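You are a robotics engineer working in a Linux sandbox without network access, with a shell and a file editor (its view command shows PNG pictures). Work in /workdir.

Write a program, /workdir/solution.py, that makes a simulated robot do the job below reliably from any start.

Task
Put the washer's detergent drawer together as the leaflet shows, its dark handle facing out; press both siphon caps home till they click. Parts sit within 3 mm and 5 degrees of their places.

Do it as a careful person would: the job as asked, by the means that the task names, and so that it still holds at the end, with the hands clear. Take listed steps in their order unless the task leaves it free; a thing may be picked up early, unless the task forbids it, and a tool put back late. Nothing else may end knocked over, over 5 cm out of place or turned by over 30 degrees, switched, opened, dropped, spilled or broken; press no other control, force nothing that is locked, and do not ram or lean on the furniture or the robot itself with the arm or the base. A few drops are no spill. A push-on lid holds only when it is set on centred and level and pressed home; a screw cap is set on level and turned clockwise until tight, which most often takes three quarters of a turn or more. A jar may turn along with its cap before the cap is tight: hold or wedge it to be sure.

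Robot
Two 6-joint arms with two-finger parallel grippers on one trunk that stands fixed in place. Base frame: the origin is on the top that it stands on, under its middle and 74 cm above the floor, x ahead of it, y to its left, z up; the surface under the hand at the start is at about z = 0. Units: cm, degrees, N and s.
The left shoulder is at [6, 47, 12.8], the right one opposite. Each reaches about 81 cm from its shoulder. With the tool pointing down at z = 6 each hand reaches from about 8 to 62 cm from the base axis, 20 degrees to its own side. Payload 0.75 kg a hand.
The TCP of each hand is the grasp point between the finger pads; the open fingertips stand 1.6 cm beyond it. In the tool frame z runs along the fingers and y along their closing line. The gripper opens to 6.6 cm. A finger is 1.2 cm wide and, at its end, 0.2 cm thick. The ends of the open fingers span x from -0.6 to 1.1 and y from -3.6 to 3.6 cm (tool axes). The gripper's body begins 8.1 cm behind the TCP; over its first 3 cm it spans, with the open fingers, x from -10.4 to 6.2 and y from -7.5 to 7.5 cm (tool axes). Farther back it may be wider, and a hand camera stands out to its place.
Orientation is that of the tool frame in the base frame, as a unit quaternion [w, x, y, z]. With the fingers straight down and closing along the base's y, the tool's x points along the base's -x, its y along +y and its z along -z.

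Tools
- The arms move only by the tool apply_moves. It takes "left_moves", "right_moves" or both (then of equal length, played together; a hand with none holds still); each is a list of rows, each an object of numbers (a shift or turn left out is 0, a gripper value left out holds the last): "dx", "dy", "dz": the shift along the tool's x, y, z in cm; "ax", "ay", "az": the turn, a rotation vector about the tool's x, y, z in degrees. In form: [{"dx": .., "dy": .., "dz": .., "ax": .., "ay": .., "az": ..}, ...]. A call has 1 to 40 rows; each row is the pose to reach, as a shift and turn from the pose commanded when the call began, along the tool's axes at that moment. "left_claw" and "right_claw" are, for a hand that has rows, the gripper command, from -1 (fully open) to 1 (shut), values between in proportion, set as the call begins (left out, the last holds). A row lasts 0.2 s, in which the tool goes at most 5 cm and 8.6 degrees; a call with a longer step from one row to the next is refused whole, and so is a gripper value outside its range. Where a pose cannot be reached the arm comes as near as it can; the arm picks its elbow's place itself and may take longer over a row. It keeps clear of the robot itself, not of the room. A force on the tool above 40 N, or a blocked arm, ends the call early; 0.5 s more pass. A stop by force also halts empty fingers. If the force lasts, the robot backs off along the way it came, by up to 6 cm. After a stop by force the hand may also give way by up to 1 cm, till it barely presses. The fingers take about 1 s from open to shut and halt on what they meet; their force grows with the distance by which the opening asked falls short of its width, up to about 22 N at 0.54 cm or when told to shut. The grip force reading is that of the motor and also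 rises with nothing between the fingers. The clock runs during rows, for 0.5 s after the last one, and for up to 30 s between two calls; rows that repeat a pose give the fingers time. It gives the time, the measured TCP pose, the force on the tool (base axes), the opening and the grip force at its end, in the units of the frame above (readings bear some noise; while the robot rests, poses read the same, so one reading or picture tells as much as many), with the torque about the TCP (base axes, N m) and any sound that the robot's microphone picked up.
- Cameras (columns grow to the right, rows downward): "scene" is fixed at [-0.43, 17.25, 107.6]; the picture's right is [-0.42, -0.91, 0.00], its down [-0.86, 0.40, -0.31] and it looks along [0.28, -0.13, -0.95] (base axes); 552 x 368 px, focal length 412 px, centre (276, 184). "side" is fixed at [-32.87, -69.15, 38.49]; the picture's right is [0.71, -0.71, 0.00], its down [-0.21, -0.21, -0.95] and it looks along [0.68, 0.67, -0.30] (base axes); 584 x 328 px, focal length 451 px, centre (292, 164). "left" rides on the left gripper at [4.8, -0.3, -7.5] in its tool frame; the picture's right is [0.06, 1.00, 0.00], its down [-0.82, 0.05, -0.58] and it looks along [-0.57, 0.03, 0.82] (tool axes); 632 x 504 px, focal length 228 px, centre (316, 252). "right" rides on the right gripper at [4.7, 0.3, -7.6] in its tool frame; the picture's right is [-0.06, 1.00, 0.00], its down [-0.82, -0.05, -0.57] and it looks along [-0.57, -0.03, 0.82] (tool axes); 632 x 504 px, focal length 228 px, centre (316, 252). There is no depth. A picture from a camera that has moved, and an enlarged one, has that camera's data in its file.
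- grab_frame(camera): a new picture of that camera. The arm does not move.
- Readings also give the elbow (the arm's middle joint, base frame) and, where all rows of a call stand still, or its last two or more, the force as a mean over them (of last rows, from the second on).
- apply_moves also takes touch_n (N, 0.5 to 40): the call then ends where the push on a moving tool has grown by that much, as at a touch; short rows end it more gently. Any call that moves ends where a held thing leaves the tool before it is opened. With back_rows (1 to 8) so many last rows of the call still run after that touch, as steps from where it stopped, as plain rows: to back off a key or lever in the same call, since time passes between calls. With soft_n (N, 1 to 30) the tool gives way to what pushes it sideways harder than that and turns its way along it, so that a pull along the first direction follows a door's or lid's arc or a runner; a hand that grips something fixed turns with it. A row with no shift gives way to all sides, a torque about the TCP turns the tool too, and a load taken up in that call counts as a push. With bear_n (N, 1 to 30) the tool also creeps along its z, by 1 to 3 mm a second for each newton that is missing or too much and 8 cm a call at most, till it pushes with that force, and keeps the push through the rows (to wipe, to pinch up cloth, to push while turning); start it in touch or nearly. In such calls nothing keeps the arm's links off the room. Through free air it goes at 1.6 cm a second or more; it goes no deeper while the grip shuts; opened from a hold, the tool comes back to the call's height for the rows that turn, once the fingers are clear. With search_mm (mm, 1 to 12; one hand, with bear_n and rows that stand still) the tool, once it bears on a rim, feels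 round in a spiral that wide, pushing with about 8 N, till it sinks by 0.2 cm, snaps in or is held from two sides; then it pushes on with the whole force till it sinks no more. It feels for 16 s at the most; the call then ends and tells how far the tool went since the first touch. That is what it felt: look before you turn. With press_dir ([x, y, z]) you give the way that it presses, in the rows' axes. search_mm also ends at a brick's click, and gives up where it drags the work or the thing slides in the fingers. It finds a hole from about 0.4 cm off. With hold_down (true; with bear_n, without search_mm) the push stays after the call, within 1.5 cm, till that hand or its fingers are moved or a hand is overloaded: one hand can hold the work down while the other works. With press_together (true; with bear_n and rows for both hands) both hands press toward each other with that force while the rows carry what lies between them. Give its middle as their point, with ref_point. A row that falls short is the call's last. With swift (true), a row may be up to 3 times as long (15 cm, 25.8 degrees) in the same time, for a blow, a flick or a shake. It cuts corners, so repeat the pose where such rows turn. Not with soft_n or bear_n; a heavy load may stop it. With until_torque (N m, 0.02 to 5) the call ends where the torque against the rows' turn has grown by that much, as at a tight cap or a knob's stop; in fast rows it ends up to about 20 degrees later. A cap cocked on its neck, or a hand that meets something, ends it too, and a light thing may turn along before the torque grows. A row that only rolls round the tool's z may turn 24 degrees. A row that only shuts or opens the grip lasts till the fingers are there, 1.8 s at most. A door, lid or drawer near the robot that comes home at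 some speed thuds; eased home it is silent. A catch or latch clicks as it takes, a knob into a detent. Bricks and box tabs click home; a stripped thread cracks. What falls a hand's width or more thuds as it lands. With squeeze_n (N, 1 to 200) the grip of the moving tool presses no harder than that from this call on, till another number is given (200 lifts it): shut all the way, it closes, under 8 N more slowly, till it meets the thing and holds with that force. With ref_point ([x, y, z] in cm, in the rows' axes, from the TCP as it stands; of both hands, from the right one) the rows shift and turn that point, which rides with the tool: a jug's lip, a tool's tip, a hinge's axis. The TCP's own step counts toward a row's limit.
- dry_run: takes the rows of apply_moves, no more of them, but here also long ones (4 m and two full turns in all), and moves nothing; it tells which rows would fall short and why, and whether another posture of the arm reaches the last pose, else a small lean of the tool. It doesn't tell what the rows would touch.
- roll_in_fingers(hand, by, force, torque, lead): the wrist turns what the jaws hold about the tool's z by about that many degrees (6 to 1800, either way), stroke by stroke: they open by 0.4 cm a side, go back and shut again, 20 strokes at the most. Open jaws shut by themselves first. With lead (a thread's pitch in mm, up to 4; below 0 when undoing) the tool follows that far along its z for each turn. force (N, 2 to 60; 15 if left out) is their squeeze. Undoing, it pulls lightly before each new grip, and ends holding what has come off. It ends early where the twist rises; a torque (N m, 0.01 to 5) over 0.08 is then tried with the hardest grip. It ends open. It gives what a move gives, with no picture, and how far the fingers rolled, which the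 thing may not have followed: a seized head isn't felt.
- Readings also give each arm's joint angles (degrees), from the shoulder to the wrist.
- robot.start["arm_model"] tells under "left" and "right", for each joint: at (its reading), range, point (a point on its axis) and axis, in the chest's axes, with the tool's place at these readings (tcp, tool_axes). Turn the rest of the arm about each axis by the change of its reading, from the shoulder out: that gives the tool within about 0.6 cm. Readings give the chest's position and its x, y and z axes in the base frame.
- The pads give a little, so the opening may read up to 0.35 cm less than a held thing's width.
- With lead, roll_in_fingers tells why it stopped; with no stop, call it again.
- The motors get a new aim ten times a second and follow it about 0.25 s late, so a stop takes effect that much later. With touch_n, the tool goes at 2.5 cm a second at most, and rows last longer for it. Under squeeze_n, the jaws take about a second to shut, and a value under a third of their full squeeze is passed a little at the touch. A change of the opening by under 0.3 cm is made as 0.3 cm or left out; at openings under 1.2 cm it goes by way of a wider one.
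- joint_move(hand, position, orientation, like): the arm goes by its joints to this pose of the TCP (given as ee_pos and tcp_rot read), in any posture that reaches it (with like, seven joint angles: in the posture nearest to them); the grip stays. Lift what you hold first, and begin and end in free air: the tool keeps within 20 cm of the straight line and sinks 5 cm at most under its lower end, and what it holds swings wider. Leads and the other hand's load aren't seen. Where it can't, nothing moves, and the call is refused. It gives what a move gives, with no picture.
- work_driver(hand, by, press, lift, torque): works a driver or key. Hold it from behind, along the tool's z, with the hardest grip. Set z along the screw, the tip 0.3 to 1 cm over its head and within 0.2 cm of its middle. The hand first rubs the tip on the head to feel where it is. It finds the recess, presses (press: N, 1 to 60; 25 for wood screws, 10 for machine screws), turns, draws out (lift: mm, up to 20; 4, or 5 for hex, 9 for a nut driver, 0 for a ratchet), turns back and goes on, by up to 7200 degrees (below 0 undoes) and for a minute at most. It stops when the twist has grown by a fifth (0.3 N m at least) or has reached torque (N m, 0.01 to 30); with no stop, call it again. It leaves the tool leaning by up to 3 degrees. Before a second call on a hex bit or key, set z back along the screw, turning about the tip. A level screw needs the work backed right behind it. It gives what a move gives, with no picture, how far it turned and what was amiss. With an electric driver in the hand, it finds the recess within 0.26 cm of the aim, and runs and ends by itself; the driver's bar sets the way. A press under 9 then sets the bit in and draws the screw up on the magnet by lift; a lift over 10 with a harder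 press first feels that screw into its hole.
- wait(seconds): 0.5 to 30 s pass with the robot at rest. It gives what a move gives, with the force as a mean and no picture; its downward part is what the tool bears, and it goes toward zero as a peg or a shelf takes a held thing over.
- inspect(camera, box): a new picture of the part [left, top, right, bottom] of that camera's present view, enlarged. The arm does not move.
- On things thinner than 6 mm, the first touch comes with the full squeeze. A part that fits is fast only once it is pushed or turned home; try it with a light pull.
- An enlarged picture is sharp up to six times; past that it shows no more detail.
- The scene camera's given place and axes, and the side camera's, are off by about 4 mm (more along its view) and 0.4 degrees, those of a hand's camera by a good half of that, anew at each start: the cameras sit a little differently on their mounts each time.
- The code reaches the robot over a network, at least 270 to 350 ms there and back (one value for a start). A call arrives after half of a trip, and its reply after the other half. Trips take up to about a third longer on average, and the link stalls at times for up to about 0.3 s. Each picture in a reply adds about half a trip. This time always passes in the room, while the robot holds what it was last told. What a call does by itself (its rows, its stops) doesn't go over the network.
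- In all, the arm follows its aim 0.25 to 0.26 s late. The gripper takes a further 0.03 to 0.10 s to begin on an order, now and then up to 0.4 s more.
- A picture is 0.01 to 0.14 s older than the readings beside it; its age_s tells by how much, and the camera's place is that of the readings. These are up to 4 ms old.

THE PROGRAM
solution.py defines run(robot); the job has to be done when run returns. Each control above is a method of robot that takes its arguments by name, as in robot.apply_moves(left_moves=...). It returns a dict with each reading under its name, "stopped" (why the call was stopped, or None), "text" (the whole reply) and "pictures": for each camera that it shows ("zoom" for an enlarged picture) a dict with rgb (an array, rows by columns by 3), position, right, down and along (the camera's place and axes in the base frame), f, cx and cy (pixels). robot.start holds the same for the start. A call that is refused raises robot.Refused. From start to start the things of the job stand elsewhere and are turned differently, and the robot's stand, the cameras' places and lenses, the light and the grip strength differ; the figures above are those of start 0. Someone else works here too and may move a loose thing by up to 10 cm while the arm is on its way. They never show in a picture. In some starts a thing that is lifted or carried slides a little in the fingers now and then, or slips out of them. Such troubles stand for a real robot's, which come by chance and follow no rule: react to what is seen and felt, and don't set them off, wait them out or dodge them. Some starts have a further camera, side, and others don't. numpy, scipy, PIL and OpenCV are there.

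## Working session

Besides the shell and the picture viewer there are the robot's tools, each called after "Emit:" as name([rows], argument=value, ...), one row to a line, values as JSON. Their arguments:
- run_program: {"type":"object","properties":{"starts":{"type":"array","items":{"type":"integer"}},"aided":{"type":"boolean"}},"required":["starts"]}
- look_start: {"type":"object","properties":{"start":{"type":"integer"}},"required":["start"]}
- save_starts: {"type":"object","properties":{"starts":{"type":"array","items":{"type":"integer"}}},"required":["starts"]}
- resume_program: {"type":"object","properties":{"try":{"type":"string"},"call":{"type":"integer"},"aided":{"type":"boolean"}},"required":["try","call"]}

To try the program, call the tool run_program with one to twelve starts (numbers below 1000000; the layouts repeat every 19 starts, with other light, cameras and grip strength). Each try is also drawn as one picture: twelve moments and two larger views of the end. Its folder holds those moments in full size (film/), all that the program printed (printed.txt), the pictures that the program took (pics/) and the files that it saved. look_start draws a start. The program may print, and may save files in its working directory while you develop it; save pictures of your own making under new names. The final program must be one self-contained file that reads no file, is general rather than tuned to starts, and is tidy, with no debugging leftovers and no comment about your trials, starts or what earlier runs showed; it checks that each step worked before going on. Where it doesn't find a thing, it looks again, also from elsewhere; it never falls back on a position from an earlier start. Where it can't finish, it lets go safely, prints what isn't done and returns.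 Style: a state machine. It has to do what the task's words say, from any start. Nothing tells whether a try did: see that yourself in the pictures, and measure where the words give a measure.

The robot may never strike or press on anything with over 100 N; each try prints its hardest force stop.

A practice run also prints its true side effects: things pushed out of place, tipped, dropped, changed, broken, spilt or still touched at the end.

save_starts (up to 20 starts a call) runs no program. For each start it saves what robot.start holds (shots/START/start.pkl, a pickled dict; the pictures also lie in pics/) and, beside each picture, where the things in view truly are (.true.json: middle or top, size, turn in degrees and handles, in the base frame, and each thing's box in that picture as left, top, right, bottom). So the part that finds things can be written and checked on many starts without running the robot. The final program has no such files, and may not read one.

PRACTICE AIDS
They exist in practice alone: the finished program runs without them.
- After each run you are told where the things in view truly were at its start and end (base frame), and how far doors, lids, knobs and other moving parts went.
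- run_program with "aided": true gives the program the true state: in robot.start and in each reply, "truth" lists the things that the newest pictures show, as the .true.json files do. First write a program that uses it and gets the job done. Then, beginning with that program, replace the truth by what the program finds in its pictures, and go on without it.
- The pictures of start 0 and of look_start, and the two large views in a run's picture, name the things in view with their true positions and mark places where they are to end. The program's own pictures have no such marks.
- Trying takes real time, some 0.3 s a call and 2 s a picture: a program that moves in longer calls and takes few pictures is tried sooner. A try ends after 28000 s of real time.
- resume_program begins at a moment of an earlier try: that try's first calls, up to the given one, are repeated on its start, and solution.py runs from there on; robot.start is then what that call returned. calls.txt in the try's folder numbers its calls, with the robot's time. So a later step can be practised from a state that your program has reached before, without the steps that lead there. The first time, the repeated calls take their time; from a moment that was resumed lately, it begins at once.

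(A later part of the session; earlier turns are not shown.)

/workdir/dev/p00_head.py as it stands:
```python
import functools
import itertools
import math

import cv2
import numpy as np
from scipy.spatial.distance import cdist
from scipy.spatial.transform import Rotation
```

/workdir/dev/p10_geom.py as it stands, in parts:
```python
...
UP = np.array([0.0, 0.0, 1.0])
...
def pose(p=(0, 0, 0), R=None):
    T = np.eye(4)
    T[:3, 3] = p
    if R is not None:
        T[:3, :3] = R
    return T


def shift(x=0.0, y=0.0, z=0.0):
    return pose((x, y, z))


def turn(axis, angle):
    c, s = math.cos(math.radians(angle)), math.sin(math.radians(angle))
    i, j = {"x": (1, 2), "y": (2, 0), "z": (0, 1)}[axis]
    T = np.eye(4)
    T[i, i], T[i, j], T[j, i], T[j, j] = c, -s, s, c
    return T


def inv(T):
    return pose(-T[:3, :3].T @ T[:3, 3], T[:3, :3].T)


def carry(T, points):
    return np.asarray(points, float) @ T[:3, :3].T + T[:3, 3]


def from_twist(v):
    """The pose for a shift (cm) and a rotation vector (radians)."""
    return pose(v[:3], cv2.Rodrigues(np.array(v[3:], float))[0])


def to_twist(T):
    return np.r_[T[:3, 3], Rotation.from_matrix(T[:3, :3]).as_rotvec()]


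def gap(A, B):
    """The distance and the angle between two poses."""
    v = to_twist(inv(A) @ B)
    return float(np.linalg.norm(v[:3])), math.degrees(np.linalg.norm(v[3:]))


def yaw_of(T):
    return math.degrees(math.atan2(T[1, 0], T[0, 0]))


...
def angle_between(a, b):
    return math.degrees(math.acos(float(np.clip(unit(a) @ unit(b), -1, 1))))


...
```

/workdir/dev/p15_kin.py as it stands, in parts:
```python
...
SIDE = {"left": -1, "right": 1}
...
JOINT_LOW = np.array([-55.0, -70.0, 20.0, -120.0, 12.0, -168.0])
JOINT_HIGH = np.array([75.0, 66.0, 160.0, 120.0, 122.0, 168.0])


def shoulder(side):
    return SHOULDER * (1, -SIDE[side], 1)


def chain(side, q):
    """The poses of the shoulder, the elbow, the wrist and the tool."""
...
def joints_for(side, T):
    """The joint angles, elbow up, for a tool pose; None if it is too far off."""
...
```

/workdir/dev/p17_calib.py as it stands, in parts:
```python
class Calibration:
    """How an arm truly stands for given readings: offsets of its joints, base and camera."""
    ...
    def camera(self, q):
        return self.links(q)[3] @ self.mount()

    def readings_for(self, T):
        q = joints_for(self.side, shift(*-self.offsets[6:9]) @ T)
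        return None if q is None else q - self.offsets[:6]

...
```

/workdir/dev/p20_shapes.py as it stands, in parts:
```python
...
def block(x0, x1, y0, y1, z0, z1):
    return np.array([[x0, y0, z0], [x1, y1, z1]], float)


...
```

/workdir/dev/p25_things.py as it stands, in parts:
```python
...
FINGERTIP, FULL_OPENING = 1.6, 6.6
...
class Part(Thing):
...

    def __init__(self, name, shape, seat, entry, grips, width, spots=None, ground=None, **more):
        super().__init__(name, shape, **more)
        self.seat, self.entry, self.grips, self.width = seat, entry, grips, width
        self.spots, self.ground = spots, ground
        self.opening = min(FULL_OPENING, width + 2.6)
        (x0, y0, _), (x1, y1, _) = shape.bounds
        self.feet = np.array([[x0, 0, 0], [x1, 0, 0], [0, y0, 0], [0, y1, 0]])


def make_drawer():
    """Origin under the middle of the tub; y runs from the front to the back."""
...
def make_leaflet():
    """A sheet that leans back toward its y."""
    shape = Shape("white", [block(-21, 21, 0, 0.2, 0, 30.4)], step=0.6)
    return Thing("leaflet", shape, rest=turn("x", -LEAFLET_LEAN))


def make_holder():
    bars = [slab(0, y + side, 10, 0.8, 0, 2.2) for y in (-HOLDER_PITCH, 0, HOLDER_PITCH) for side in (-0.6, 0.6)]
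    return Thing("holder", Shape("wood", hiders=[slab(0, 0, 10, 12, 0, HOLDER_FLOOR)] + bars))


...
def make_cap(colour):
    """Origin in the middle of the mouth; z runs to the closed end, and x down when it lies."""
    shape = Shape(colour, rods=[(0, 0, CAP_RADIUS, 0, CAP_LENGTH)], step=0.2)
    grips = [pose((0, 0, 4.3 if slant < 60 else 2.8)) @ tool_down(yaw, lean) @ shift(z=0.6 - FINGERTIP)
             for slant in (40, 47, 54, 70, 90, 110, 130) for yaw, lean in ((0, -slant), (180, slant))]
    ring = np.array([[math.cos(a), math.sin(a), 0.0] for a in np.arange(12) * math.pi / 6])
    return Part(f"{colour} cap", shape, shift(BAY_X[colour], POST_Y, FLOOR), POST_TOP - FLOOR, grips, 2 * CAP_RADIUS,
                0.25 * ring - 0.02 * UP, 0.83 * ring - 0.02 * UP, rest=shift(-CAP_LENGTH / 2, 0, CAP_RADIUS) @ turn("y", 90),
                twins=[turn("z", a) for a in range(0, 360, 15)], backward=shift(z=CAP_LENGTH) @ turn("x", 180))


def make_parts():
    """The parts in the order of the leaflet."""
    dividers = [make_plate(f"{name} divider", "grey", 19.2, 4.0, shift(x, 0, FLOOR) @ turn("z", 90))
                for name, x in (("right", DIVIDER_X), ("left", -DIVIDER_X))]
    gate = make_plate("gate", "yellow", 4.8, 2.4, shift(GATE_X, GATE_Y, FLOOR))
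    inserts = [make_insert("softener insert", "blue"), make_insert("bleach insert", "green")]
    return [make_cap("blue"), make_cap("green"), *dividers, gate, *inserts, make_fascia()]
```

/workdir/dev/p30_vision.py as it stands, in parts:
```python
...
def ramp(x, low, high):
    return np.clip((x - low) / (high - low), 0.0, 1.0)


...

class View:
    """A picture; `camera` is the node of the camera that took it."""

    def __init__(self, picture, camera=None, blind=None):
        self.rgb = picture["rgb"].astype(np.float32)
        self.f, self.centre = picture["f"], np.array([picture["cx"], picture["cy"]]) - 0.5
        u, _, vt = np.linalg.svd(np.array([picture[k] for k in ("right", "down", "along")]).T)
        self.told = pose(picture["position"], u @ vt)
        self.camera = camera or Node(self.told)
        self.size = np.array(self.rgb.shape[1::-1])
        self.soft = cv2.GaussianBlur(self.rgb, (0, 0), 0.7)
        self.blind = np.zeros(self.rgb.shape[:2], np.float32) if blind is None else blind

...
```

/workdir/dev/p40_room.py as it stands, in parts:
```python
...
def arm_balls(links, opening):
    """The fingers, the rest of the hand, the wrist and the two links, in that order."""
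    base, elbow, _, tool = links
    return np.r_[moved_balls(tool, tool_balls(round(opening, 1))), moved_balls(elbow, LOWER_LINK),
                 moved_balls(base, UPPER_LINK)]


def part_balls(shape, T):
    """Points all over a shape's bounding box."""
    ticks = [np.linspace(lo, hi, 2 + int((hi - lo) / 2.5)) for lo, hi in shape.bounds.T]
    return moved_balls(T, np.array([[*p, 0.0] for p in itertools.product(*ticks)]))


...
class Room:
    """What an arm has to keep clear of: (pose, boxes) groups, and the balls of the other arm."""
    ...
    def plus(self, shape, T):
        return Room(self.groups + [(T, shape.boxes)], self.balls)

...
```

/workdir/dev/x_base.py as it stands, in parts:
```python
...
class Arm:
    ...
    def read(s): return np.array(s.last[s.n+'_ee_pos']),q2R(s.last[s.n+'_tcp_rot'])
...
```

```bash
cd /workdir; cat > dev/p45_hand.py <<'E'
# ----------------------------------------------------------------------------
# Moving an arm
# ----------------------------------------------------------------------------

class Trouble(Exception):
    """A step has not worked."""


class Link:
    """The robot and its latest readings."""

    def __init__(self, robot):
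        self.robot, self.reply = robot, robot.start

    def act(self, control, **arguments):
        self.reply = getattr(self.robot, control)(**arguments)
        return self.reply

    def picture(self, camera, box=None):
        if box is None:
            return self.robot.grab_frame(camera=camera)["pictures"][camera]
        return self.robot.inspect(camera=camera, box=box)["pictures"]["zoom"]


class Hand:
    """An arm with soft joints, which is steered by its joint readings.

    Friction holds each joint back, so the command has to lead it; `lead` keeps
    track of by how much, for either direction. `drift` is the calibration's
    remaining error near the present pose, as last seen by the hand's camera.
    """

    SLACK = np.array([0.2, 0.9, 0.4, 0.2, 0.22, 0.2])
    STIFFNESS = np.array([43.0, 265.0, 227.0, 10.0, 37.0, 10.0])
    TIPS = np.array([[0, 0, FINGERTIP], [3.0, 0, FINGERTIP], [-3.0, 0, FINGERTIP]])

    def __init__(self, link, side):
        self.link, self.side = link, side
        self.calibration = Calibration(side, inv(self.reading()) @ told_pose(link.reply["pictures"][side]))
        self.aim, self.lead = self.joints(), np.array([-self.SLACK, self.SLACK])
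        self.drift = np.eye(4)
        self.load, self.grip = None, None

    def reading(self):
        w, x, y, z = self.link.reply[f"{self.side}_tcp_rot"]
        return pose(self.link.reply[f"{self.side}_ee_pos"], Rotation.from_quat([x, y, z, w]).as_matrix())

    def joints(self):
        q = joints_for(self.side, self.reading())
        return np.delete(self.link.reply[f"{self.side}_joint angles"], 2) if q is None else q

    def opening(self):
        return self.link.reply[f"{self.side}_opening"]

    def links(self, q=None):
        return [self.drift @ T for T in self.calibration.links(self.joints() if q is None else q)]

    def tool(self):
        return self.links()[3]

    def balls(self):
        return arm_balls(self.links(), self.opening())

    def load_balls(self):
        return None if self.load is None else part_balls(self.load.shape, inv(self.grip))

    def solve(self, T, spare=0.0):
        """The readings that put the tool at T with `spare` degrees left in every joint, or None."""
        q = self.calibration.readings_for(inv(self.drift) @ T)
        return q if q is not None and headroom(q) >= spare else None

    def send(self, aims, pace=1.0, rests=0, **options):
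        """Lead the joints through these commands, at a fraction of the top speed."""
        path, last = [], self.aim
        for aim in aims:
            count = math.ceil(max(1e-6, np.abs(aim - last) @ LEVERS / (6.0 * pace)))
            while True:
                leg = [last + (aim - last) * k / count for k in range(count + 1)]
                steps = [gap(a, b) for a, b in itertools.pairwise(chain(self.side, q)[3] for q in leg)]
                if (np.max(steps, 0) <= np.array([4.5, 8.0]) * pace).all():
                    break
                count += 1
            path, last = path + leg[1:], aim
        path += [last] * rests
        for first in range(0, len(path), 40):
            self._send_rows(path[first:first + 40], options)

    def _send_rows(self, path, options):
        back = inv(chain(self.side, self.aim)[3])
        twists = [to_twist(back @ chain(self.side, q)[3]) for q in path]
        rows = [dict(zip(("dx", "dy", "dz", "ax", "ay", "az"), map(float, np.r_[v[:3], np.degrees(v[3:])])))
                for v in twists]
        reply = self.link.act("apply_moves", **{f"{self.side}_moves": rows}, **options)
        self.aim = path[-1]
        if self.load is not None:
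            self.load.T = self.tool() @ inv(self.grip)
        amiss = reply["stopped"] or next((key for key in reply if key.startswith(f"{self.side} hand")), None)
        if amiss:
            self.resume()
            raise Trouble(f"the {self.side} arm was stopped: {amiss}")

    def resume(self):
        """After a stop the robot holds the pose that it reads."""
        self.aim = self.joints()

    def travel(self, route):
        """Go through free air by these joint readings."""
        self.drift = np.eye(4)
        legs = itertools.pairwise([self.joints()] + route)
        aims = [to + self._lead_for(to - since) for since, to in legs]
        self.send(aims, pace=0.85 if self.load is None else 0.6, rests=1)
        self.lead += np.clip(route[-1] - self.joints(), -1.0, 1.0) * 0.7

    def _lead_for(self, way):
        return np.where(way > 0, self.lead[1], self.lead[0])

    def step(self, T, learn=True, pace=0.5, fine=0.04):
        """One straight move toward T. Joints that would move the tool by under `fine` cm stay put."""
        now, start = self.joints(), self.tool()
        twist = to_twist(inv(start) @ T)
        count = math.ceil(max(1e-6, np.linalg.norm(twist[:3]) / 1.5, np.linalg.norm(twist[3:]) / 0.1))
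        line = [self.solve(start @ from_twist(twist * k / count), -3) for k in range(1, count + 1)]
        if any(q is None for q in line):
            raise Trouble(f"the {self.side} arm cannot reach its aim")
        middle, half = self.lead.mean(0), (self.lead[1] - self.lead[0]) / 4
        held = now + np.clip(self.aim - now, middle - half, middle + half)
        way = line[-1] - now
        moving = np.abs(way) * LEVERS > fine * np.array([1.3, 2, 1.5, 1, 1, 1])
        self.send([np.where(moving, q + self._lead_for(way), held) for q in line], pace)
        if learn:
            self._learn_lead(moving, np.sign(way), self.joints() - now, line[-1] - self.joints())

    def _learn_lead(self, moving, sign, moved, short):
        change = np.where(moved * sign > 0.05, 0.6 * short, sign * np.clip(np.abs(short), 0.1, 0.5))
        for j in np.flatnonzero(moving):
            used = int(sign[j] > 0)
            self.lead[used, j] += np.clip(change[j], -0.6, 0.6)
            width = np.clip(self.lead[1, j] - self.lead[0, j], 0.7 * self.SLACK[j], 3.5 * self.SLACK[j])
            self.lead[1 - used, j] = self.lead[used, j] - sign[j] * width

    def miss(self, T, points=TIPS):
        """How far points of the tool's frame are from where T would put them: sideways, and upward."""
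        off = carry(self.tool(), points) - carry(T, points)
        return np.linalg.norm(off[:, :2], axis=1).max(), off[:, 2].mean()

    def settle(self, T, within, points=TIPS, tries=6):
        """Step toward T till the points are `within` cm of their places sideways, and nearly so in height."""
        for _ in range(tries):
            aside, above = self.miss(T, points)
            if aside <= within and abs(above) <= max(within, 0.2):
                break
            self.step(T)
        return self.miss(T, points)[0]

    def push(self, force):
        """Press with the fingertips, by bending the soft joints as that force (N) would."""
        q = self.joints()
        tip = lambda joints: carry(self.links(joints)[3], self.TIPS[0]) / 100
        torque = np.array([(tip(q + nudge) - tip(q)) @ force / math.radians(0.01) for nudge in 0.01 * np.eye(6)])
        lead = self.lead.mean(0) + (self.lead[1] - self.lead[0]) / 2 * np.clip(torque / self.STIFFNESS * 200, -1, 1)
        self.send([q + lead + np.degrees(torque / self.STIFFNESS)], pace=0.15, rests=1)

    def open(self, width):
        self.load = self.grip = None
        self.send([], rests=1, **{f"{self.side}_claw": max(-1.0, 1 - 2 * width / FULL_OPENING)})

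    def shut(self):
        self.send([], rests=2, **{f"{self.side}_claw": 1.0})
E
python - <<'E'
s=open('/workdir/dev/p15_kin.py').read()
s=s.replace('''JOINT_HIGH = np.array([75.0, 66.0, 160.0, 120.0, 122.0, 168.0])
''','''JOINT_HIGH = np.array([75.0, 66.0, 160.0, 120.0, 122.0, 168.0])
# About how far a degree of each joint moves the hand, in cm.
LEVERS = np.array([0.8, 0.8, 0.7, 0.35, 0.35, 0.15])


def headroom(q):
    return float(np.minimum(q - JOINT_LOW, JOINT_HIGH - q).min())
''')
open('/workdir/dev/p15_kin.py','w').write(s)
s=open('/workdir/dev/p30_vision.py').read()
s=s.replace('''        u, _, vt = np.linalg.svd(np.array([picture[k] for k in ("right", "down", "along")]).T)
        self.told = pose(picture["position"], u @ vt)
''','''        self.told = told_pose(picture)
''').replace('''class View:''','''def told_pose(picture):
    u, _, vt = np.linalg.svd(np.array([picture[k] for k in ("right", "down", "along")]).T)
    return pose(picture["position"], u @ vt)


class View:''')
open('/workdir/dev/p30_vision.py','w').write(s)
E
cat > dev/p50_plan.py <<'E'
# ----------------------------------------------------------------------------
# Planning: ways through free air, grips, and places to look from
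# ----------------------------------------------------------------------------

MARGIN = 2.0
STAND_OFF = 6.0
Move = collections.namedtuple("Move", "cost hand grip start end seated")


def plan_route(hand, room, goal, rng, margin=MARGIN):
    """Joint readings that lead the arm to `goal` clear of the room, or None."""
    start, opening, load = hand.joints(), hand.opening(), hand.load_balls()

    def clearance(q):
        return room.clearance(hand.calibration.links(q), opening, load)

    ends = [(q, clearance(q)) for q in (start, goal)]
    if ends[1][1] < 0:
        return None

    def is_free(q):
        need = min([margin] + [c + 0.15 * np.abs(q - end) @ LEVERS for end, c in ends])
        return clearance(q) >= need - 0.3

    def passable(route):
        points = [a + (b - a) * t for a, b in itertools.pairwise([start] + route)
                  for t in np.linspace(0, 1, 2 + int(np.abs(b - a) @ LEVERS / 2.5))]
        return all(is_free(points[i]) for i in rng.permutation(len(points)))

    if passable([goal]):
        return [goal]
    for spread in np.linspace(3, 40, 400):
        swerves = spread * (rng.normal(size=(2, 6)) * (0.4, 0.3, 0.6, 0.5, 0.5, 1.0) - (0, 0.9, 0, 0, 0, 0))
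        route = [np.clip(q, JOINT_LOW + 3, JOINT_HIGH - 3) for q in np.array([start, goal]) + swerves] + [goal]
        if passable(route):
            return next(r for r in (route[1:], route[::2], route) if passable(r))
    return None


def strain(hand, room, T, opening, least=0.1):
    """How awkward a tool pose is for a hand; infinite where it cannot be taken."""
    q = hand.calibration.readings_for(T)
    if q is None or headroom(q) < 2 or q[2] < JOINT_LOW[2] + 6:
        return math.inf
    if room.clearance(hand.calibration.links(q), opening) < least:
        return math.inf
    return float(ramp(headroom(q), 8, 2) + ramp(q[2], 50, 26) + ramp(q[4], 35, 14))


def stood_off(T, distance=STAND_OFF):
    return T @ shift(z=-distance)


def grip_strain(hand, room, T, opening, rise):
    """The strain of coming to a tool pose, and of rising from it with a load."""
    lean, roll = angle_between(T[:3, 2], -UP), abs(90 - angle_between(T[:3, 1], UP))
    if lean > 58 or roll > 20:
        return math.inf
    cost = (lean / 40) ** 2 + roll / 5
    for weight, place, least in ((1, T, 0.1), (0.3, stood_off(T), 0.8), (0.3, shift(z=rise) @ T, 0.5)):
        cost += weight * strain(hand, room, place, opening, least)
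        if cost == math.inf:
            break
    return cost


def holds(hands, room, part, T, opening, rise, among=None):
    """For each (hand, number of a grip) that suits a part at T: the cost and the part's twin pose."""
    room, found = room.plus(part.shape, T), {}
    for key in among or itertools.product(hands, range(len(part.grips))):
        hand, grip = key[0], part.grips[key[1]]
        costs = [grip_strain(hand, room, T @ twin @ grip, opening, rise) for twin in part.twins]
        if min(costs) < math.inf:
            found[key] = min(costs), T @ part.twins[int(np.argmin(costs))]
    return found


def best_move(part, picks, places, seated):
    moves = [Move(picks[key][0] + places[key][0], key[0], part.grips[key[1]], picks[key][1], places[key][1], seated)
             for key in picks if key in places]
    return min(moves, key=lambda move: move.cost, default=None)


def seat_holds(hands, room, part, drawer_pose):
    """The grips with which a part can be set into the drawer."""
    seat = shift(z=part.let_go) @ drawer_pose @ part.seat
    found = holds(hands, room, part, seat, part.width + 1.4, part.entry + 1.5 - part.let_go)
    return {key: (cost, shift(z=-part.let_go) @ T) for key, (cost, T) in found.items()}


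def plan_move(hands, room, part, seats, rng):
    """The next move of a part: into its seat, or to a place where it can be gripped anew."""
    picks = holds(hands, room, part, part.T, part.opening, 3.0)
    best = best_move(part, picks, seats, True)
    if not picks or not seats or (best and best.cost < 5.0):
        return best
    spots = 0
    for _ in range(1500):
        place = shift(rng.uniform(12, 50), rng.uniform(-38, 38)) @ turn("z", rng.uniform(0, 360)) @ part.rest
        if room.gap(part_balls(part.shape, place), table=False) < 3.0:
            continue
        onward = best_move(part, holds(hands, room, part, place, part.opening, 3.0, seats), seats, True)
        first = onward and best_move(part, picks, holds(hands, room, part, place, part.opening, 3.0, picks), False)
        if first:
            spots += 1
            if not best or first.cost + onward.cost + 1.5 < best.cost:
                best = first._replace(cost=first.cost + onward.cost + 1.5)
            if spots == 20:
                break
    return best
E
sed -i 's/^import functools/import collections\nimport functools/' dev/p00_head.py
python - <<'E'
s=open('/workdir/dev/p25_things.py').read()
s=s.replace('''width, spots=None, ground=None, **more):''','''width, spots=None, ground=None, let_go=0.0, **more):''')
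s=s.replace("self.spots, self.ground = spots, ground\n","self.spots, self.ground, self.let_go = spots, ground, let_go\n")
s=s.replace("0.83 * ring - 0.02 * UP, rest=","0.83 * ring - 0.02 * UP, let_go=1.2,\n                rest=")
open('/workdir/dev/p25_things.py','w').write(s)
E
cat > dev/truth.py <<'E'
def truth_poses(things):
    """name -> pose in my frames (upright/resting only)"""
    out={}; k=0
    for t in things:
        n=t['name']; c=t['centre']; Z=shift(c[0],c[1],0)@turn('z',t['yaw']); z0=t['foot_top_z'][0]
        if 'body' in n: out['drawer']=Z@shift(0,1.05)
        elif 'divider' in n: out[('right','left')[k]+' divider']=Z@turn('z',90)@shift(z=z0); k+=1
        elif 'gate' in n: out['gate']=Z@turn('z',90)@shift(z=z0)
        elif 'holder' in n: out['holder']=Z@turn('z',90)
        elif 'insert' in n: out[n]=Z@shift(z=z0)
        elif 'fascia' in n: out['fascia']=Z@shift(0,.2,z0)
        elif 'cap' in n: out[n.split()[0]+' cap']=Z@shift(-2.8,0,1.05)@turn('y',90) if t['foot_top_z'][1]-z0<3 else Z@shift(z=z0)
        elif 'leaflet' in n: out['leaflet']=Z@shift(0,-9.65)@turn('x',-30)
    return out
def layout(i):
    ts=[]
    for f in sorted(glob.glob(f'shots/{i}/pics/*.true.json'),key=lambda f:'scene' not in f):
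        for t in json.load(open(f))['things']:
            if not any(t['name']==u['name'] and t['centre']==u['centre'] for u in ts): ts.append(t)
    return truth_poses(ts)
E
cat > dev/t12.py <<'E'
from lib import *
exec(open('dev/truth.py').read())
class R: pass
for i in range(19):
    r=R(); r.start=pickle.load(open(f'shots/{i}/start.pkl','rb')); link=Link(r); hands=[Hand(link,s) for s in SIDE]
    P=layout(i); parts=make_parts(); dr,lf,ho=make_drawer(),make_leaflet(),make_holder(); things=parts+[dr,lf,ho]
    for t in things: t.T=P.get(t.name)
    miss=[t.name for t in things if t.T is None]
    rng=np.random.default_rng(0); s=''; t0=time.time()
    def room(skip):
        g=[(np.eye(4),FURNITURE)]+[(t.T,t.shape.boxes) for t in things if t is not skip and t.T is not None]
        if lf.T is not None: x=lf.T[0,3]+19; g.append((np.eye(4),[block(x,x+20,-99,99,-9,150)]))
        return Room(g)
    for p in parts:
        if p.T is None: s+=' | ?'; continue
        s+=' | '
        for k in range(3):
            rm=room(p); seats=seat_holds(hands,rm,p,dr.T); m=plan_move(hands,rm,p,seats,rng)
            if m is None: s+='NONE' if seats else 'NOSEAT'; break
            s+=f"{m.hand.side[0]}{angle_between((m.end@m.grip)[:3,2],-UP):.0f}:{m.cost:.1f}"+('' if m.seated else '>'); p.T=m.end
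            if m.seated: break
        p.T=dr.T@p.seat
    print(i,s,miss,'%.1fs'%(time.time()-t0))
E
python dev/t12.py
```

```text
0  | r47:2.5 | NONE | l12:0.4 | NOSEAT | l0:1.0 | r12:0.6 | r12:0.2 | r36:1.8 ['leaflet'] 0.5s
1  | r54:2.6 | r0:4.0>r47:2.5 | l12:0.2 | NOSEAT | l0:0.0 | r24:0.7 | NONE | r12:6.3>r46:4.6 [] 1.9s
2  | r0:4.5>r47:2.5 | r0:4.0>r47:2.5 | l12:0.6 | NOSEAT | l12:0.2 | NOSEAT | NOSEAT | NOSEAT [] 8.1s
3  | r0:4.0>r47:2.5 | r0:4.0>r47:2.5 | l0:0.0 | NONE | l12:0.2 | r12:0.2 | r24:0.7 | r12:2.3>r12:0.6 [] 6.0s
4  | r0:4.0>r47:2.5 | r0:4.0>r47:2.5 | l36:3.8 | l12:0.4 | l0:0.4 | r12:0.2 | r24:0.8 | r12:1.9>l12:0.2 [] 5.5s
5  | r0:4.0>r47:2.5 | r0:4.0>r47:2.5 | l12:0.2 | l12:0.2 | l0:0.0 | r12:0.2 | r0:0.0 | r12:0.2 [] 3.5s
6  | r20:5.8>r47:2.5 | l20:5.3>l47:2.5 | l0:0.0 | l12:0.2 | l0:0.0 | r12:0.2 | r0:0.0 | r12:1.7 [] 2.7s
7  | r0:4.0>r47:2.5 | r47:2.5 | l0:0.8 | l12:0.4 | l0:0.0 | NONE | r0:0.0 | r12:3.5>l36:1.9 ['leaflet'] 4.4s
8  | r20:4.5>l47:2.5 | r0:4.0>r47:2.5 | l12:0.2 | l12:1.0 | l0:0.0 | NONE | r12:2.8>l24:1.1 | r0:2.9>l24:1.4 [] 4.5s
9  | l20:4.5>l47:2.5 | r47:2.5 | l12:0.3 | NOSEAT | l12:0.5 | r24:0.8 | r12:0.2 | r0:5.8>r46:4.3 [] 1.6s
10  | l0:4.0>l47:2.5 | r0:4.0>r47:2.5 | l12:0.5 | NOSEAT | l0:0.0 | r12:1.7 | r12:1.3 | NOSEAT [] 2.5s
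11  | l54:4.3 | r0:4.0>r47:2.5 | l0:0.0 | l12:0.2 | l0:0.0 | r12:0.2 | r0:0.0 | r24:1.9 [] 2.0s
12  | r0:4.0>r47:2.5 | r54:2.8 | l0:0.1 | l12:0.2 | l0:0.0 | r12:0.2 | r0:0.0 | r24:1.0 [] 2.0s
13  | l0:4.0>l47:2.5 | r0:4.0>r47:2.5 | l12:4.8>r36:2.6 | l12:0.3 | l0:0.1 | r0:0.0 | r0:0.0 | r0:0.0 [] 7.9s
14  | r54:3.3 | r54:4.6 | l0:0.0 | l12:0.2 | l0:0.0 | r24:0.9 | r36:2.9 | r0:3.4>l0:1.9 [] 1.0s
15  | r0:4.0>r47:2.5 | r0:4.0>r47:2.5 | l0:0.0 | l12:1.1 | l0:0.0 | r24:2.0 | r24:1.3 | NOSEAT [] 2.5s
16  | r0:4.0>r47:2.5 | r54:2.7 | l12:3.1>r12:1.4 | l12:0.7 | l12:0.2 | r0:0.0 | r0:0.0 | r0:0.0 [] 5.1s
17  | r47:2.5 | r0:4.0>r47:2.5 | l0:0.0 | NONE | l12:0.2 | r12:0.2 | r24:0.7 | r12:0.5 [] 4.8s
18  | NONE | NONE | l12:0.2 | l24:5.3>r36:2.6 | l24:1.7 | r0:0.0 | r0:0.0 | r0:0.0 [] 2.4s
```

```bash
cd /workdir; cat > dev/t13.py <<'E'
from lib import *
exec(open('dev/truth.py').read())
class R: pass
i=int(sys.argv[1]); name=sys.argv[2]; where=sys.argv[3]
r=R(); r.start=pickle.load(open(f'shots/{i}/start.pkl','rb')); link=Link(r); hands=[Hand(link,s) for s in SIDE]
P=layout(i); parts=make_parts(); dr,lf,ho=make_drawer(),make_leaflet(),make_holder(); things=parts+[dr,lf,ho]
for t in things: t.T=P.get(t.name)
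for p in parts:
    if p.name==name: break
    p.T=dr.T@p.seat
T=dr.T@p.seat if where=='seat' else p.T
print(T[:3,3],yaw_of(T))
p.T=T
for h in hands:
  for g in p.grips:
    for tw in p.twins:
      G=T@tw@g
      if angle_between(G[:3,2],-UP)>58 or abs(90-angle_between(G[:3,1],UP))>20: continue
      q=h.calibration.readings_for(G)
      if q is None or q[0]>85: continue
      L=h.calibration.links(q); b=arm_balls(L,p.opening)
      c={t.name:Room([(t.T,t.shape.boxes)]).gap(b,False) for t in things if t.T is not None}; c['furn']=Room([(np.eye(4),FURNITURE)]).gap(b)
      c['all']=Room([(np.eye(4),FURNITURE)]).clearance(L,p.opening)
      print(h.side[0],np.round(q),{k:round(float(v),1) for k,v in c.items() if v<0.15}, [round(strain(h,Room([(np.eye(4),FURNITURE)]),X,p.opening),1) for X in (G,stood_off(G),shift(z=5)@G)])
E
python dev/t13.py 1 "left divider" seat | head -14;  python dev/t13.py 3 "left divider" pick | head -8; python dev/t13.py 18 "blue cap" pick | head -12
```

```text
[24.11  2.63  0.4 ] 9.0
l [68. 29. 81. -0. 70. 77.] {} [0.1, 0.1, 0.1]
l [  68.   29.   81.    0.   70. -103.] {} [0.1, 0.1, 0.1]
l [  68.   29.   81.    0.   70. -103.] {} [0.1, 0.1, 0.1]
l [68. 29. 81. -0. 70. 77.] {} [0.1, 0.1, 0.1]
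l [ 73.  28.  84. -13.  67.  87.] {} [inf, inf, inf]
l [  63.   31.   77.   12.   75. -112.] {} [0.0, 0.0, 0.0]
l [  63.   31.   77.   12.   75. -112.] {} [0.0, 0.0, 0.0]
l [ 73.  28.  84. -13.  67.  87.] {} [inf, inf, inf]
l [63. 31. 77. 12. 75. 68.] {} [0.0, 0.0, 0.0]
l [ 73.  28.  84. -13.  67. -93.] {} [inf, inf, inf]
l [ 73.  28.  84. -13.  67. -93.] {} [inf, inf, inf]
l [63. 31. 77. 12. 75. 68.] {} [0.0, 0.0, 0.0]
l [ 78.  28.  86. -26.  67.  98.] {} [inf, inf, inf]
[33.6 15.5  0.8] 3.0000000000000044
l [49. 18. 98. -0. 64. 52.] {} [0.0, 0.0, 0.0]
l [  49.   18.   98.    0.   64. -128.] {} [0.0, 0.0, 0.0]
l [  49.   18.   98.    0.   64. -128.] {} [0.0, 0.0, 0.0]
l [49. 18. 98. -0. 64. 52.] {} [0.0, 0.0, 0.0]
l [ 54.  14. 105. -12.  55.  63.] {} [0.0, 0.0, 0.0]
l [  44.   23.   90.    9.   75. -136.] {} [0.0, 0.0, 0.0]
l [  44.   23.   90.    9.   75. -136.] {} [0.0, 0.0, 0.0]
[ 12.47 -19.72   1.05] -132.0
l [ 77.  71.  18.  34.  69. -61.] {'fascia': -1.8} [inf, inf, inf]
l [ 79.  56.  50.  35.  43. -77.] {'fascia': -1.7, 'furn': -0.3, 'all': -0.3} [inf, inf, inf]
l [ 77.  71.  18.  34.  69. 119.] {'fascia': -1.8, 'drawer': -2.2} [inf, inf, inf]
l [ 79.  56.  50.  35.  43. 103.] {'fascia': -1.7, 'drawer': -2.0, 'furn': -0.3, 'all': -0.3} [inf, inf, inf]
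r [  78.  -15.  156.    9.   15. -156.] {'fascia': 0.1, 'furn': -0.3, 'all': -0.3} [inf, inf, inf]
r [ 78. -15. 156.   9.  15.  24.] {'fascia': 0.1, 'furn': -0.3, 'all': -0.3} [inf, inf, inf]
r [  80.   -3.  138.    0.   45. -148.] {} [inf, inf, inf]
r [  68.   -6.  143.   22.   40. -177.] {'fascia': -1.2, 'furn': -0.2, 'all': -0.2} [inf, inf, inf]
r [ 80.  -3. 138.   0.  45.  32.] {} [inf, inf, inf]
r [ 68.  -6. 143.  22.  40.   3.] {'fascia': -1.2, 'furn': -0.2, 'all': -0.2} [inf, 0.0, 0.2]
r [  73.    8.  125.    9.   65. -160.] {'fascia': -1.1} [1.0, 0.7, 1.0]
```

```bash
cd /workdir; for r in 007_start1 008_start1 009_start7; do echo == $r; wc -l runs/$r/printed.txt; cut -c1-330 runs/$r/printed.txt | head -24; done; python - <<'E'
import pickle
s=pickle.load(open('/workdir/shots/1/start.pkl','rb'))
for j in s['arm_model']['right']['joints'] if 'joints' in s['arm_model']['right'] else s['arm_model']['right'].items(): print(j)
E
```

```text
== 007_start1
16 runs/007_start1/printed.txt
-60 line y=-24 right hand would fall short: row 7, 8, 9, 10, 11, 12, 13, 14 (row 7: the arm would meet the robot's body; short by 1.5 cm and 0.0 degrees; no clear posture reaches the last pose from here)
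-30 line y=-24 right hand would fall short: row 7, 8, 9, 10, 11, 12, 13, 14 (row 7: the arm would meet the robot's body; short by 1.5 cm and 0.0 degrees; no clear posture reaches the last pose from here)
0 line y=-24 right hand would fall short: row 7, 8, 9, 10, 11, 12, 13, 14 (row 7: the arm would meet the robot's body; short by 1.5 cm and 0.0 degrees; no clear posture reaches the last pose from here)
30 line y=-24 right hand would fall short: row 7, 8, 9, 10, 11, 12, 13, 14 (row 7: the arm would meet the robot's body; short by 1.5 cm and 0.0 degrees; no clear posture reaches the last pose from here)
60 line y=-24 right hand would fall short: row 7, 8, 9, 10, 11, 12, 13, 14 (row 7: the arm would meet the robot's body; short by 1.5 cm and 0.0 degrees; no clear posture reaches the last pose from here)
90 line y=-24 right hand would fall short: row 7, 8, 9, 10, 11, 12, 13, 14 (row 7: the arm would meet the robot's body; short by 1.5 cm and 0.0 degrees; no clear posture reaches the last pose from here)
120 line y=-24 right hand would fall short: row 7, 8, 9, 10, 11, 12, 13, 14 (row 7: the arm would meet the robot's body; short by 1.5 cm and 0.0 degrees; no clear posture reaches the last pose from here)
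150 line y=-24 right hand would fall short: row 7, 8, 9, 10, 11, 12, 13, 14 (row 7: the arm would meet the robot's body; short by 1.5 cm and 0.0 degrees; no clear posture reaches the last pose from here)
180 line y=-24 right hand would fall short: row 7, 8, 9, 10, 11, 12, 13, 14 (row 7: the arm would meet the robot's body; short by 1.5 cm and 0.0 degrees; no clear posture reaches the last pose from here)
210 line y=-24 right hand would fall short: row 7, 8, 9, 10, 11, 12, 13, 14 (row 7: the arm would meet the robot's body; short by 1.5 cm and 0.0 degrees; no clear posture reaches the last pose from here)
7.89430046081543
0 to pole right hand would fall short: row 9, 10, 11, 12, 13, 14, 15, 16, 17, 18, 19 (row 9: the arm would meet the robot's body; short by 1.1 cm and 0.0 degrees; no clear posture reaches the last pose from here)
45 to pole right hand would fall short: row 9, 10, 11, 12, 13, 14, 15, 16, 17, 18, 19 (row 9: the arm would meet the robot's body; short by 1.1 cm and 0.0 degrees; no clear posture reaches the last pose from here)
90 to pole right hand would fall short: row 9, 10, 11, 12, 13, 14, 15, 16, 17, 18, 19 (row 9: the arm would meet the robot's body; short by 1.1 cm and 0.0 degrees; no clear posture reaches the last pose from here)
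135 to pole right hand would fall short: row 9, 10, 11, 12, 13, 14, 15, 16, 17, 18, 19 (row 9: the arm would meet the robot's body; short by 1.2 cm and 0.0 degrees; no clear posture reaches the last pose from here)
180 to pole right hand would fall short: row 9, 10, 11, 12, 13, 14, 15, 16, 17, 18, 19 (row 9: the arm would meet the robot's body; short by 1.2 cm and 0.0 degrees; no clear posture reaches the last pose from here)
== 008_start1
23 runs/008_start1/printed.txt
z 3 r 16 [9.3, -31.3, 3.0] n=24/24 BODY; short by 0.4 cm and 1.0 degrees; nopost
z 3 r 22 [10.6, -25.5, 3.0] n=24/24 BODY; short by 0.5 cm and 1.0 degrees; nopost
z 3 r 30 [12.2, -17.7, 3.0] n=24/24 BODY; short by 0.7 cm and 1.0 degrees; nopost
z 3 r 40 [14.3, -7.9, 3.0] n=24/24 BODY; short by 0.8 cm and 1.0 degrees; nopost
z 3 r 50 [16.4, 1.9, 3.0] n=24/24 BODY; short by 1.1 cm and 1.0 degrees; nopost
z 20 r 16 [9.3, -31.3, 20.0] n=24/24 BODY; short by 0.5 cm and 2.0 degrees; nopost
z 20 r 22 [10.6, -25.5, 20.0] n=24/24 BODY; short by 0.7 cm and 2.0 degrees; nopost
z 20 r 30 [12.2, -17.7, 20.0] n=24/24 BODY; short by 0.9 cm and 2.0 degrees; nopost
z 20 r 40 [14.3, -7.9, 20.0] n=24/24 BODY; short by 1.0 cm and 2.0 degrees; nopost
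z 20 r 50 [16.4, 1.9, 20.0] n=24/24 BODY; short by 1.2 cm and 1.0 degrees; nopost
z 35 r 16 [9.3, -31.3, 35.0] n=24/24 BODY; short by 0.7 cm and 2.0 degrees; nopost
z 35 r 22 [10.6, -25.5, 35.0] n=24/24 BODY; short by 0.9 cm and 2.0 degrees; nopost
z 35 r 30 [12.2, -17.7, 35.0] n=24/24 BODY; short by 1.1 cm and 2.0 degrees; nopost
z 35 r 40 [14.3, -7.9, 35.0] n=24/24 BODY; short by 1.2 cm and 2.0 degrees; nopost
z 35 r 50 [38.1, -8.7, 35.0] n=38/38 joint 5 at its end (1 is at the shoulder); short by 5.0 cm and 1.0 degrees; nopost
lean -40 y -24 [23, -24, 6] n=31/31 BODY; short by 1.2 cm and 0.0 degrees; nopost
lean -40 y -10 [27, -10, 6] n=35/35 BODY; short by 0.5 cm and 0.0 degrees; nopost
lean -20 y -24 [17, -24, 6] n=25/25 BODY; short by 1.3 cm and 0.0 degrees; nopost
lean -20 y -10 [21, -10, 6] n=29/29 BODY; short by 0.6 cm and 0.0 degrees; nopost
lean 20 y -24 [4, -24, 6] n=12/12 BODY; short by 0.6 cm and 0.0 degrees; nopost
lean 20 y -10 [7, -10, 6] n=15/15 BODY; short by 0.9 cm and 0.0 degrees; nopost
lean 40 y -24 [-2, -24, 6] n=6/6 BODY; short by 0.6 cm and 0.0 degrees; nopost; it does with the tool turned by [0.0, 30.0, 0.0] degrees about the base axes
lean 40 y -10 [1, -10, 6] n=9/9 BODY; short by 0.9 cm and 0.0 degrees; nopost
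== 009_start7
18 runs/009_start7/printed.txt
right pos 18 [12.7, -17.8, 25.0] n=22/22 BODY; short by 0.4 cm and 1.0 degrees; nopost
right neg 18 [17.2, -74.8, 25.0] n=21/21 BODY; short by 1.5 cm and 3.0 degrees; nopost
80 refused it found no way there; nothing moved
85 refused it found no way there; nothing moved
90 refused it found no way there; nothing moved
95 refused it found no way there; nothing moved
100 refused it found no way there; nothing moved
105 refused it found no way there; nothing moved
110 refused it found no way there; nothing moved
left pos 18 [12.7, 17.8, 25.0] n=22/22 BODY; short by 0.5 cm and 1.0 degrees; nopost
left neg 18 [17.2, 74.8, 25.0] n=21/21 BODY; short by 1.6 cm and 3.0 degrees; nopost
80 refused it found no way there; nothing moved
85 refused it found no way there; nothing moved
90 refused it found no way there; nothing moved
95 refused it found no way there; nothing moved
100 refused it found no way there; nothing moved
105 refused it found no way there; nothing moved
110 refused it found no way there; nothing moved
('at', [4.26, -10.94, 0.0, 78.79, 0.06, 112.69, 4.19])
('range', [[-175.0, 175.0], [-104.0, 70.0], [0.0, 0.0], [2.0, 178.0], [-175.0, 175.0], [-105.0, 126.0], [-175.0, 175.0]])
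('point', [[6.0, -47.0, -4.8], [6.0, -47.0, 0.0], [6.0, -47.0, 0.0], [6.15, -46.99, 30.59], [24.63, -45.61, 38.13], [33.86, -44.92, 41.9], [33.76, -44.92, 31.42]])
('axis', [[0.0, 0.0, 1.0], [-0.0744, 0.9972, 0.0], [0.0, 0.0, 0.0], [-0.0744, 0.9972, 0.0], [0.9237, 0.0689, 0.3769], [-0.0747, 0.9972, 0.0009], [-0.0095, 0.0002, -1.0]])
('slides', [False, False, False, False, False, False, False])
('tcp', [33.68, -44.92, 21.92])
('tool_axes', [[-1.0, -0.0009, 0.0087], [-0.0009, 1.0, 0.0002], [-0.0087, 0.0002, -1.0]])
```

```bash
cd /workdir; cat >> dev/t13.py <<'E'
g=[(np.eye(4),FURNITURE)]+[(t.T,t.shape.boxes) for t in things if t is not p and t.T is not None]
print(seat_holds(hands,Room(g),p,dr.T).keys())
print([(t.name,np.round(t.T[:3,3])) for t in things])
E
python dev/t13.py 1 "left divider" seat | tail -3
```

```text
r [ 83.  32.  84. -41.  61. -86.] {} [inf, inf, inf]
dict_keys([])
[('blue cap', array([31.,  1.,  0.])), ('green cap', array([32., -4.,  0.])), ('right divider', array([25., -3.,  0.])), ('left divider', array([24.,  3.,  0.])), ('gate', array([23., 23.,  1.])), ('softener insert', array([ 20., -38.,   0.])), ('bleach insert', array([ -1., -18.,   0.])), ('fascia', array([ 14., -24.,   0.])), ('drawer', array([25., -0.,  0.])), ('leaflet', array([39.,  7.,  0.])), ('holder', array([23., 23.,  0.]))]
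```

```bash
cd /workdir; cat >> dev/t13.py <<'E'
h=hands[0]; G=T@p.grips[0]; rm=Room(g).plus(p.shape,T)
for X in (G,stood_off(G),shift(z=5.5)@G):
    q=h.calibration.readings_for(X); L=h.calibration.links(q); b=arm_balls(L,1.7)
    print(h.side,q,rm.clearance(L,1.7),{t.name:round(Room([(t.T,t.shape.boxes)]).gap(b,False),1) for t in things})
E
python dev/t13.py 1 "left divider" seat | tail -3
```

```text
left [67.79 28.8  81.07 -0.   70.13 76.79] 0.03730849247723805 {'blue cap': np.float64(3.7), 'green cap': np.float64(6.0), 'right divider': np.float64(3.0), 'left divider': np.float64(0.5), 'gate': np.float64(13.5), 'softener insert': np.float64(31.2), 'bleach insert': np.float64(24.9), 'fascia': np.float64(15.0), 'drawer': np.float64(0.0), 'leaflet': np.float64(11.2), 'holder': np.float64(11.8)}
left [67.79 25.63 74.45 -0.   79.92 76.79] 4.277842405396624 {'blue cap': np.float64(6.5), 'green cap': np.float64(8.9), 'right divider': np.float64(6.0), 'left divider': np.float64(4.3), 'gate': np.float64(17.4), 'softener insert': np.float64(33.6), 'bleach insert': np.float64(27.7), 'fascia': np.float64(18.6), 'drawer': np.float64(6.0), 'leaflet': np.float64(14.2), 'holder': np.float64(14.7)}
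left [67.79 25.82 75.11 -0.   79.07 76.79] 3.7862761951957484 {'blue cap': np.float64(6.2), 'green cap': np.float64(8.7), 'right divider': np.float64(5.6), 'left divider': np.float64(3.8), 'gate': np.float64(17.0), 'softener insert': np.float64(33.4), 'bleach insert': np.float64(27.4), 'fascia': np.float64(18.4), 'drawer': np.float64(5.5), 'leaflet': np.float64(13.9), 'holder': np.float64(14.5)}
```

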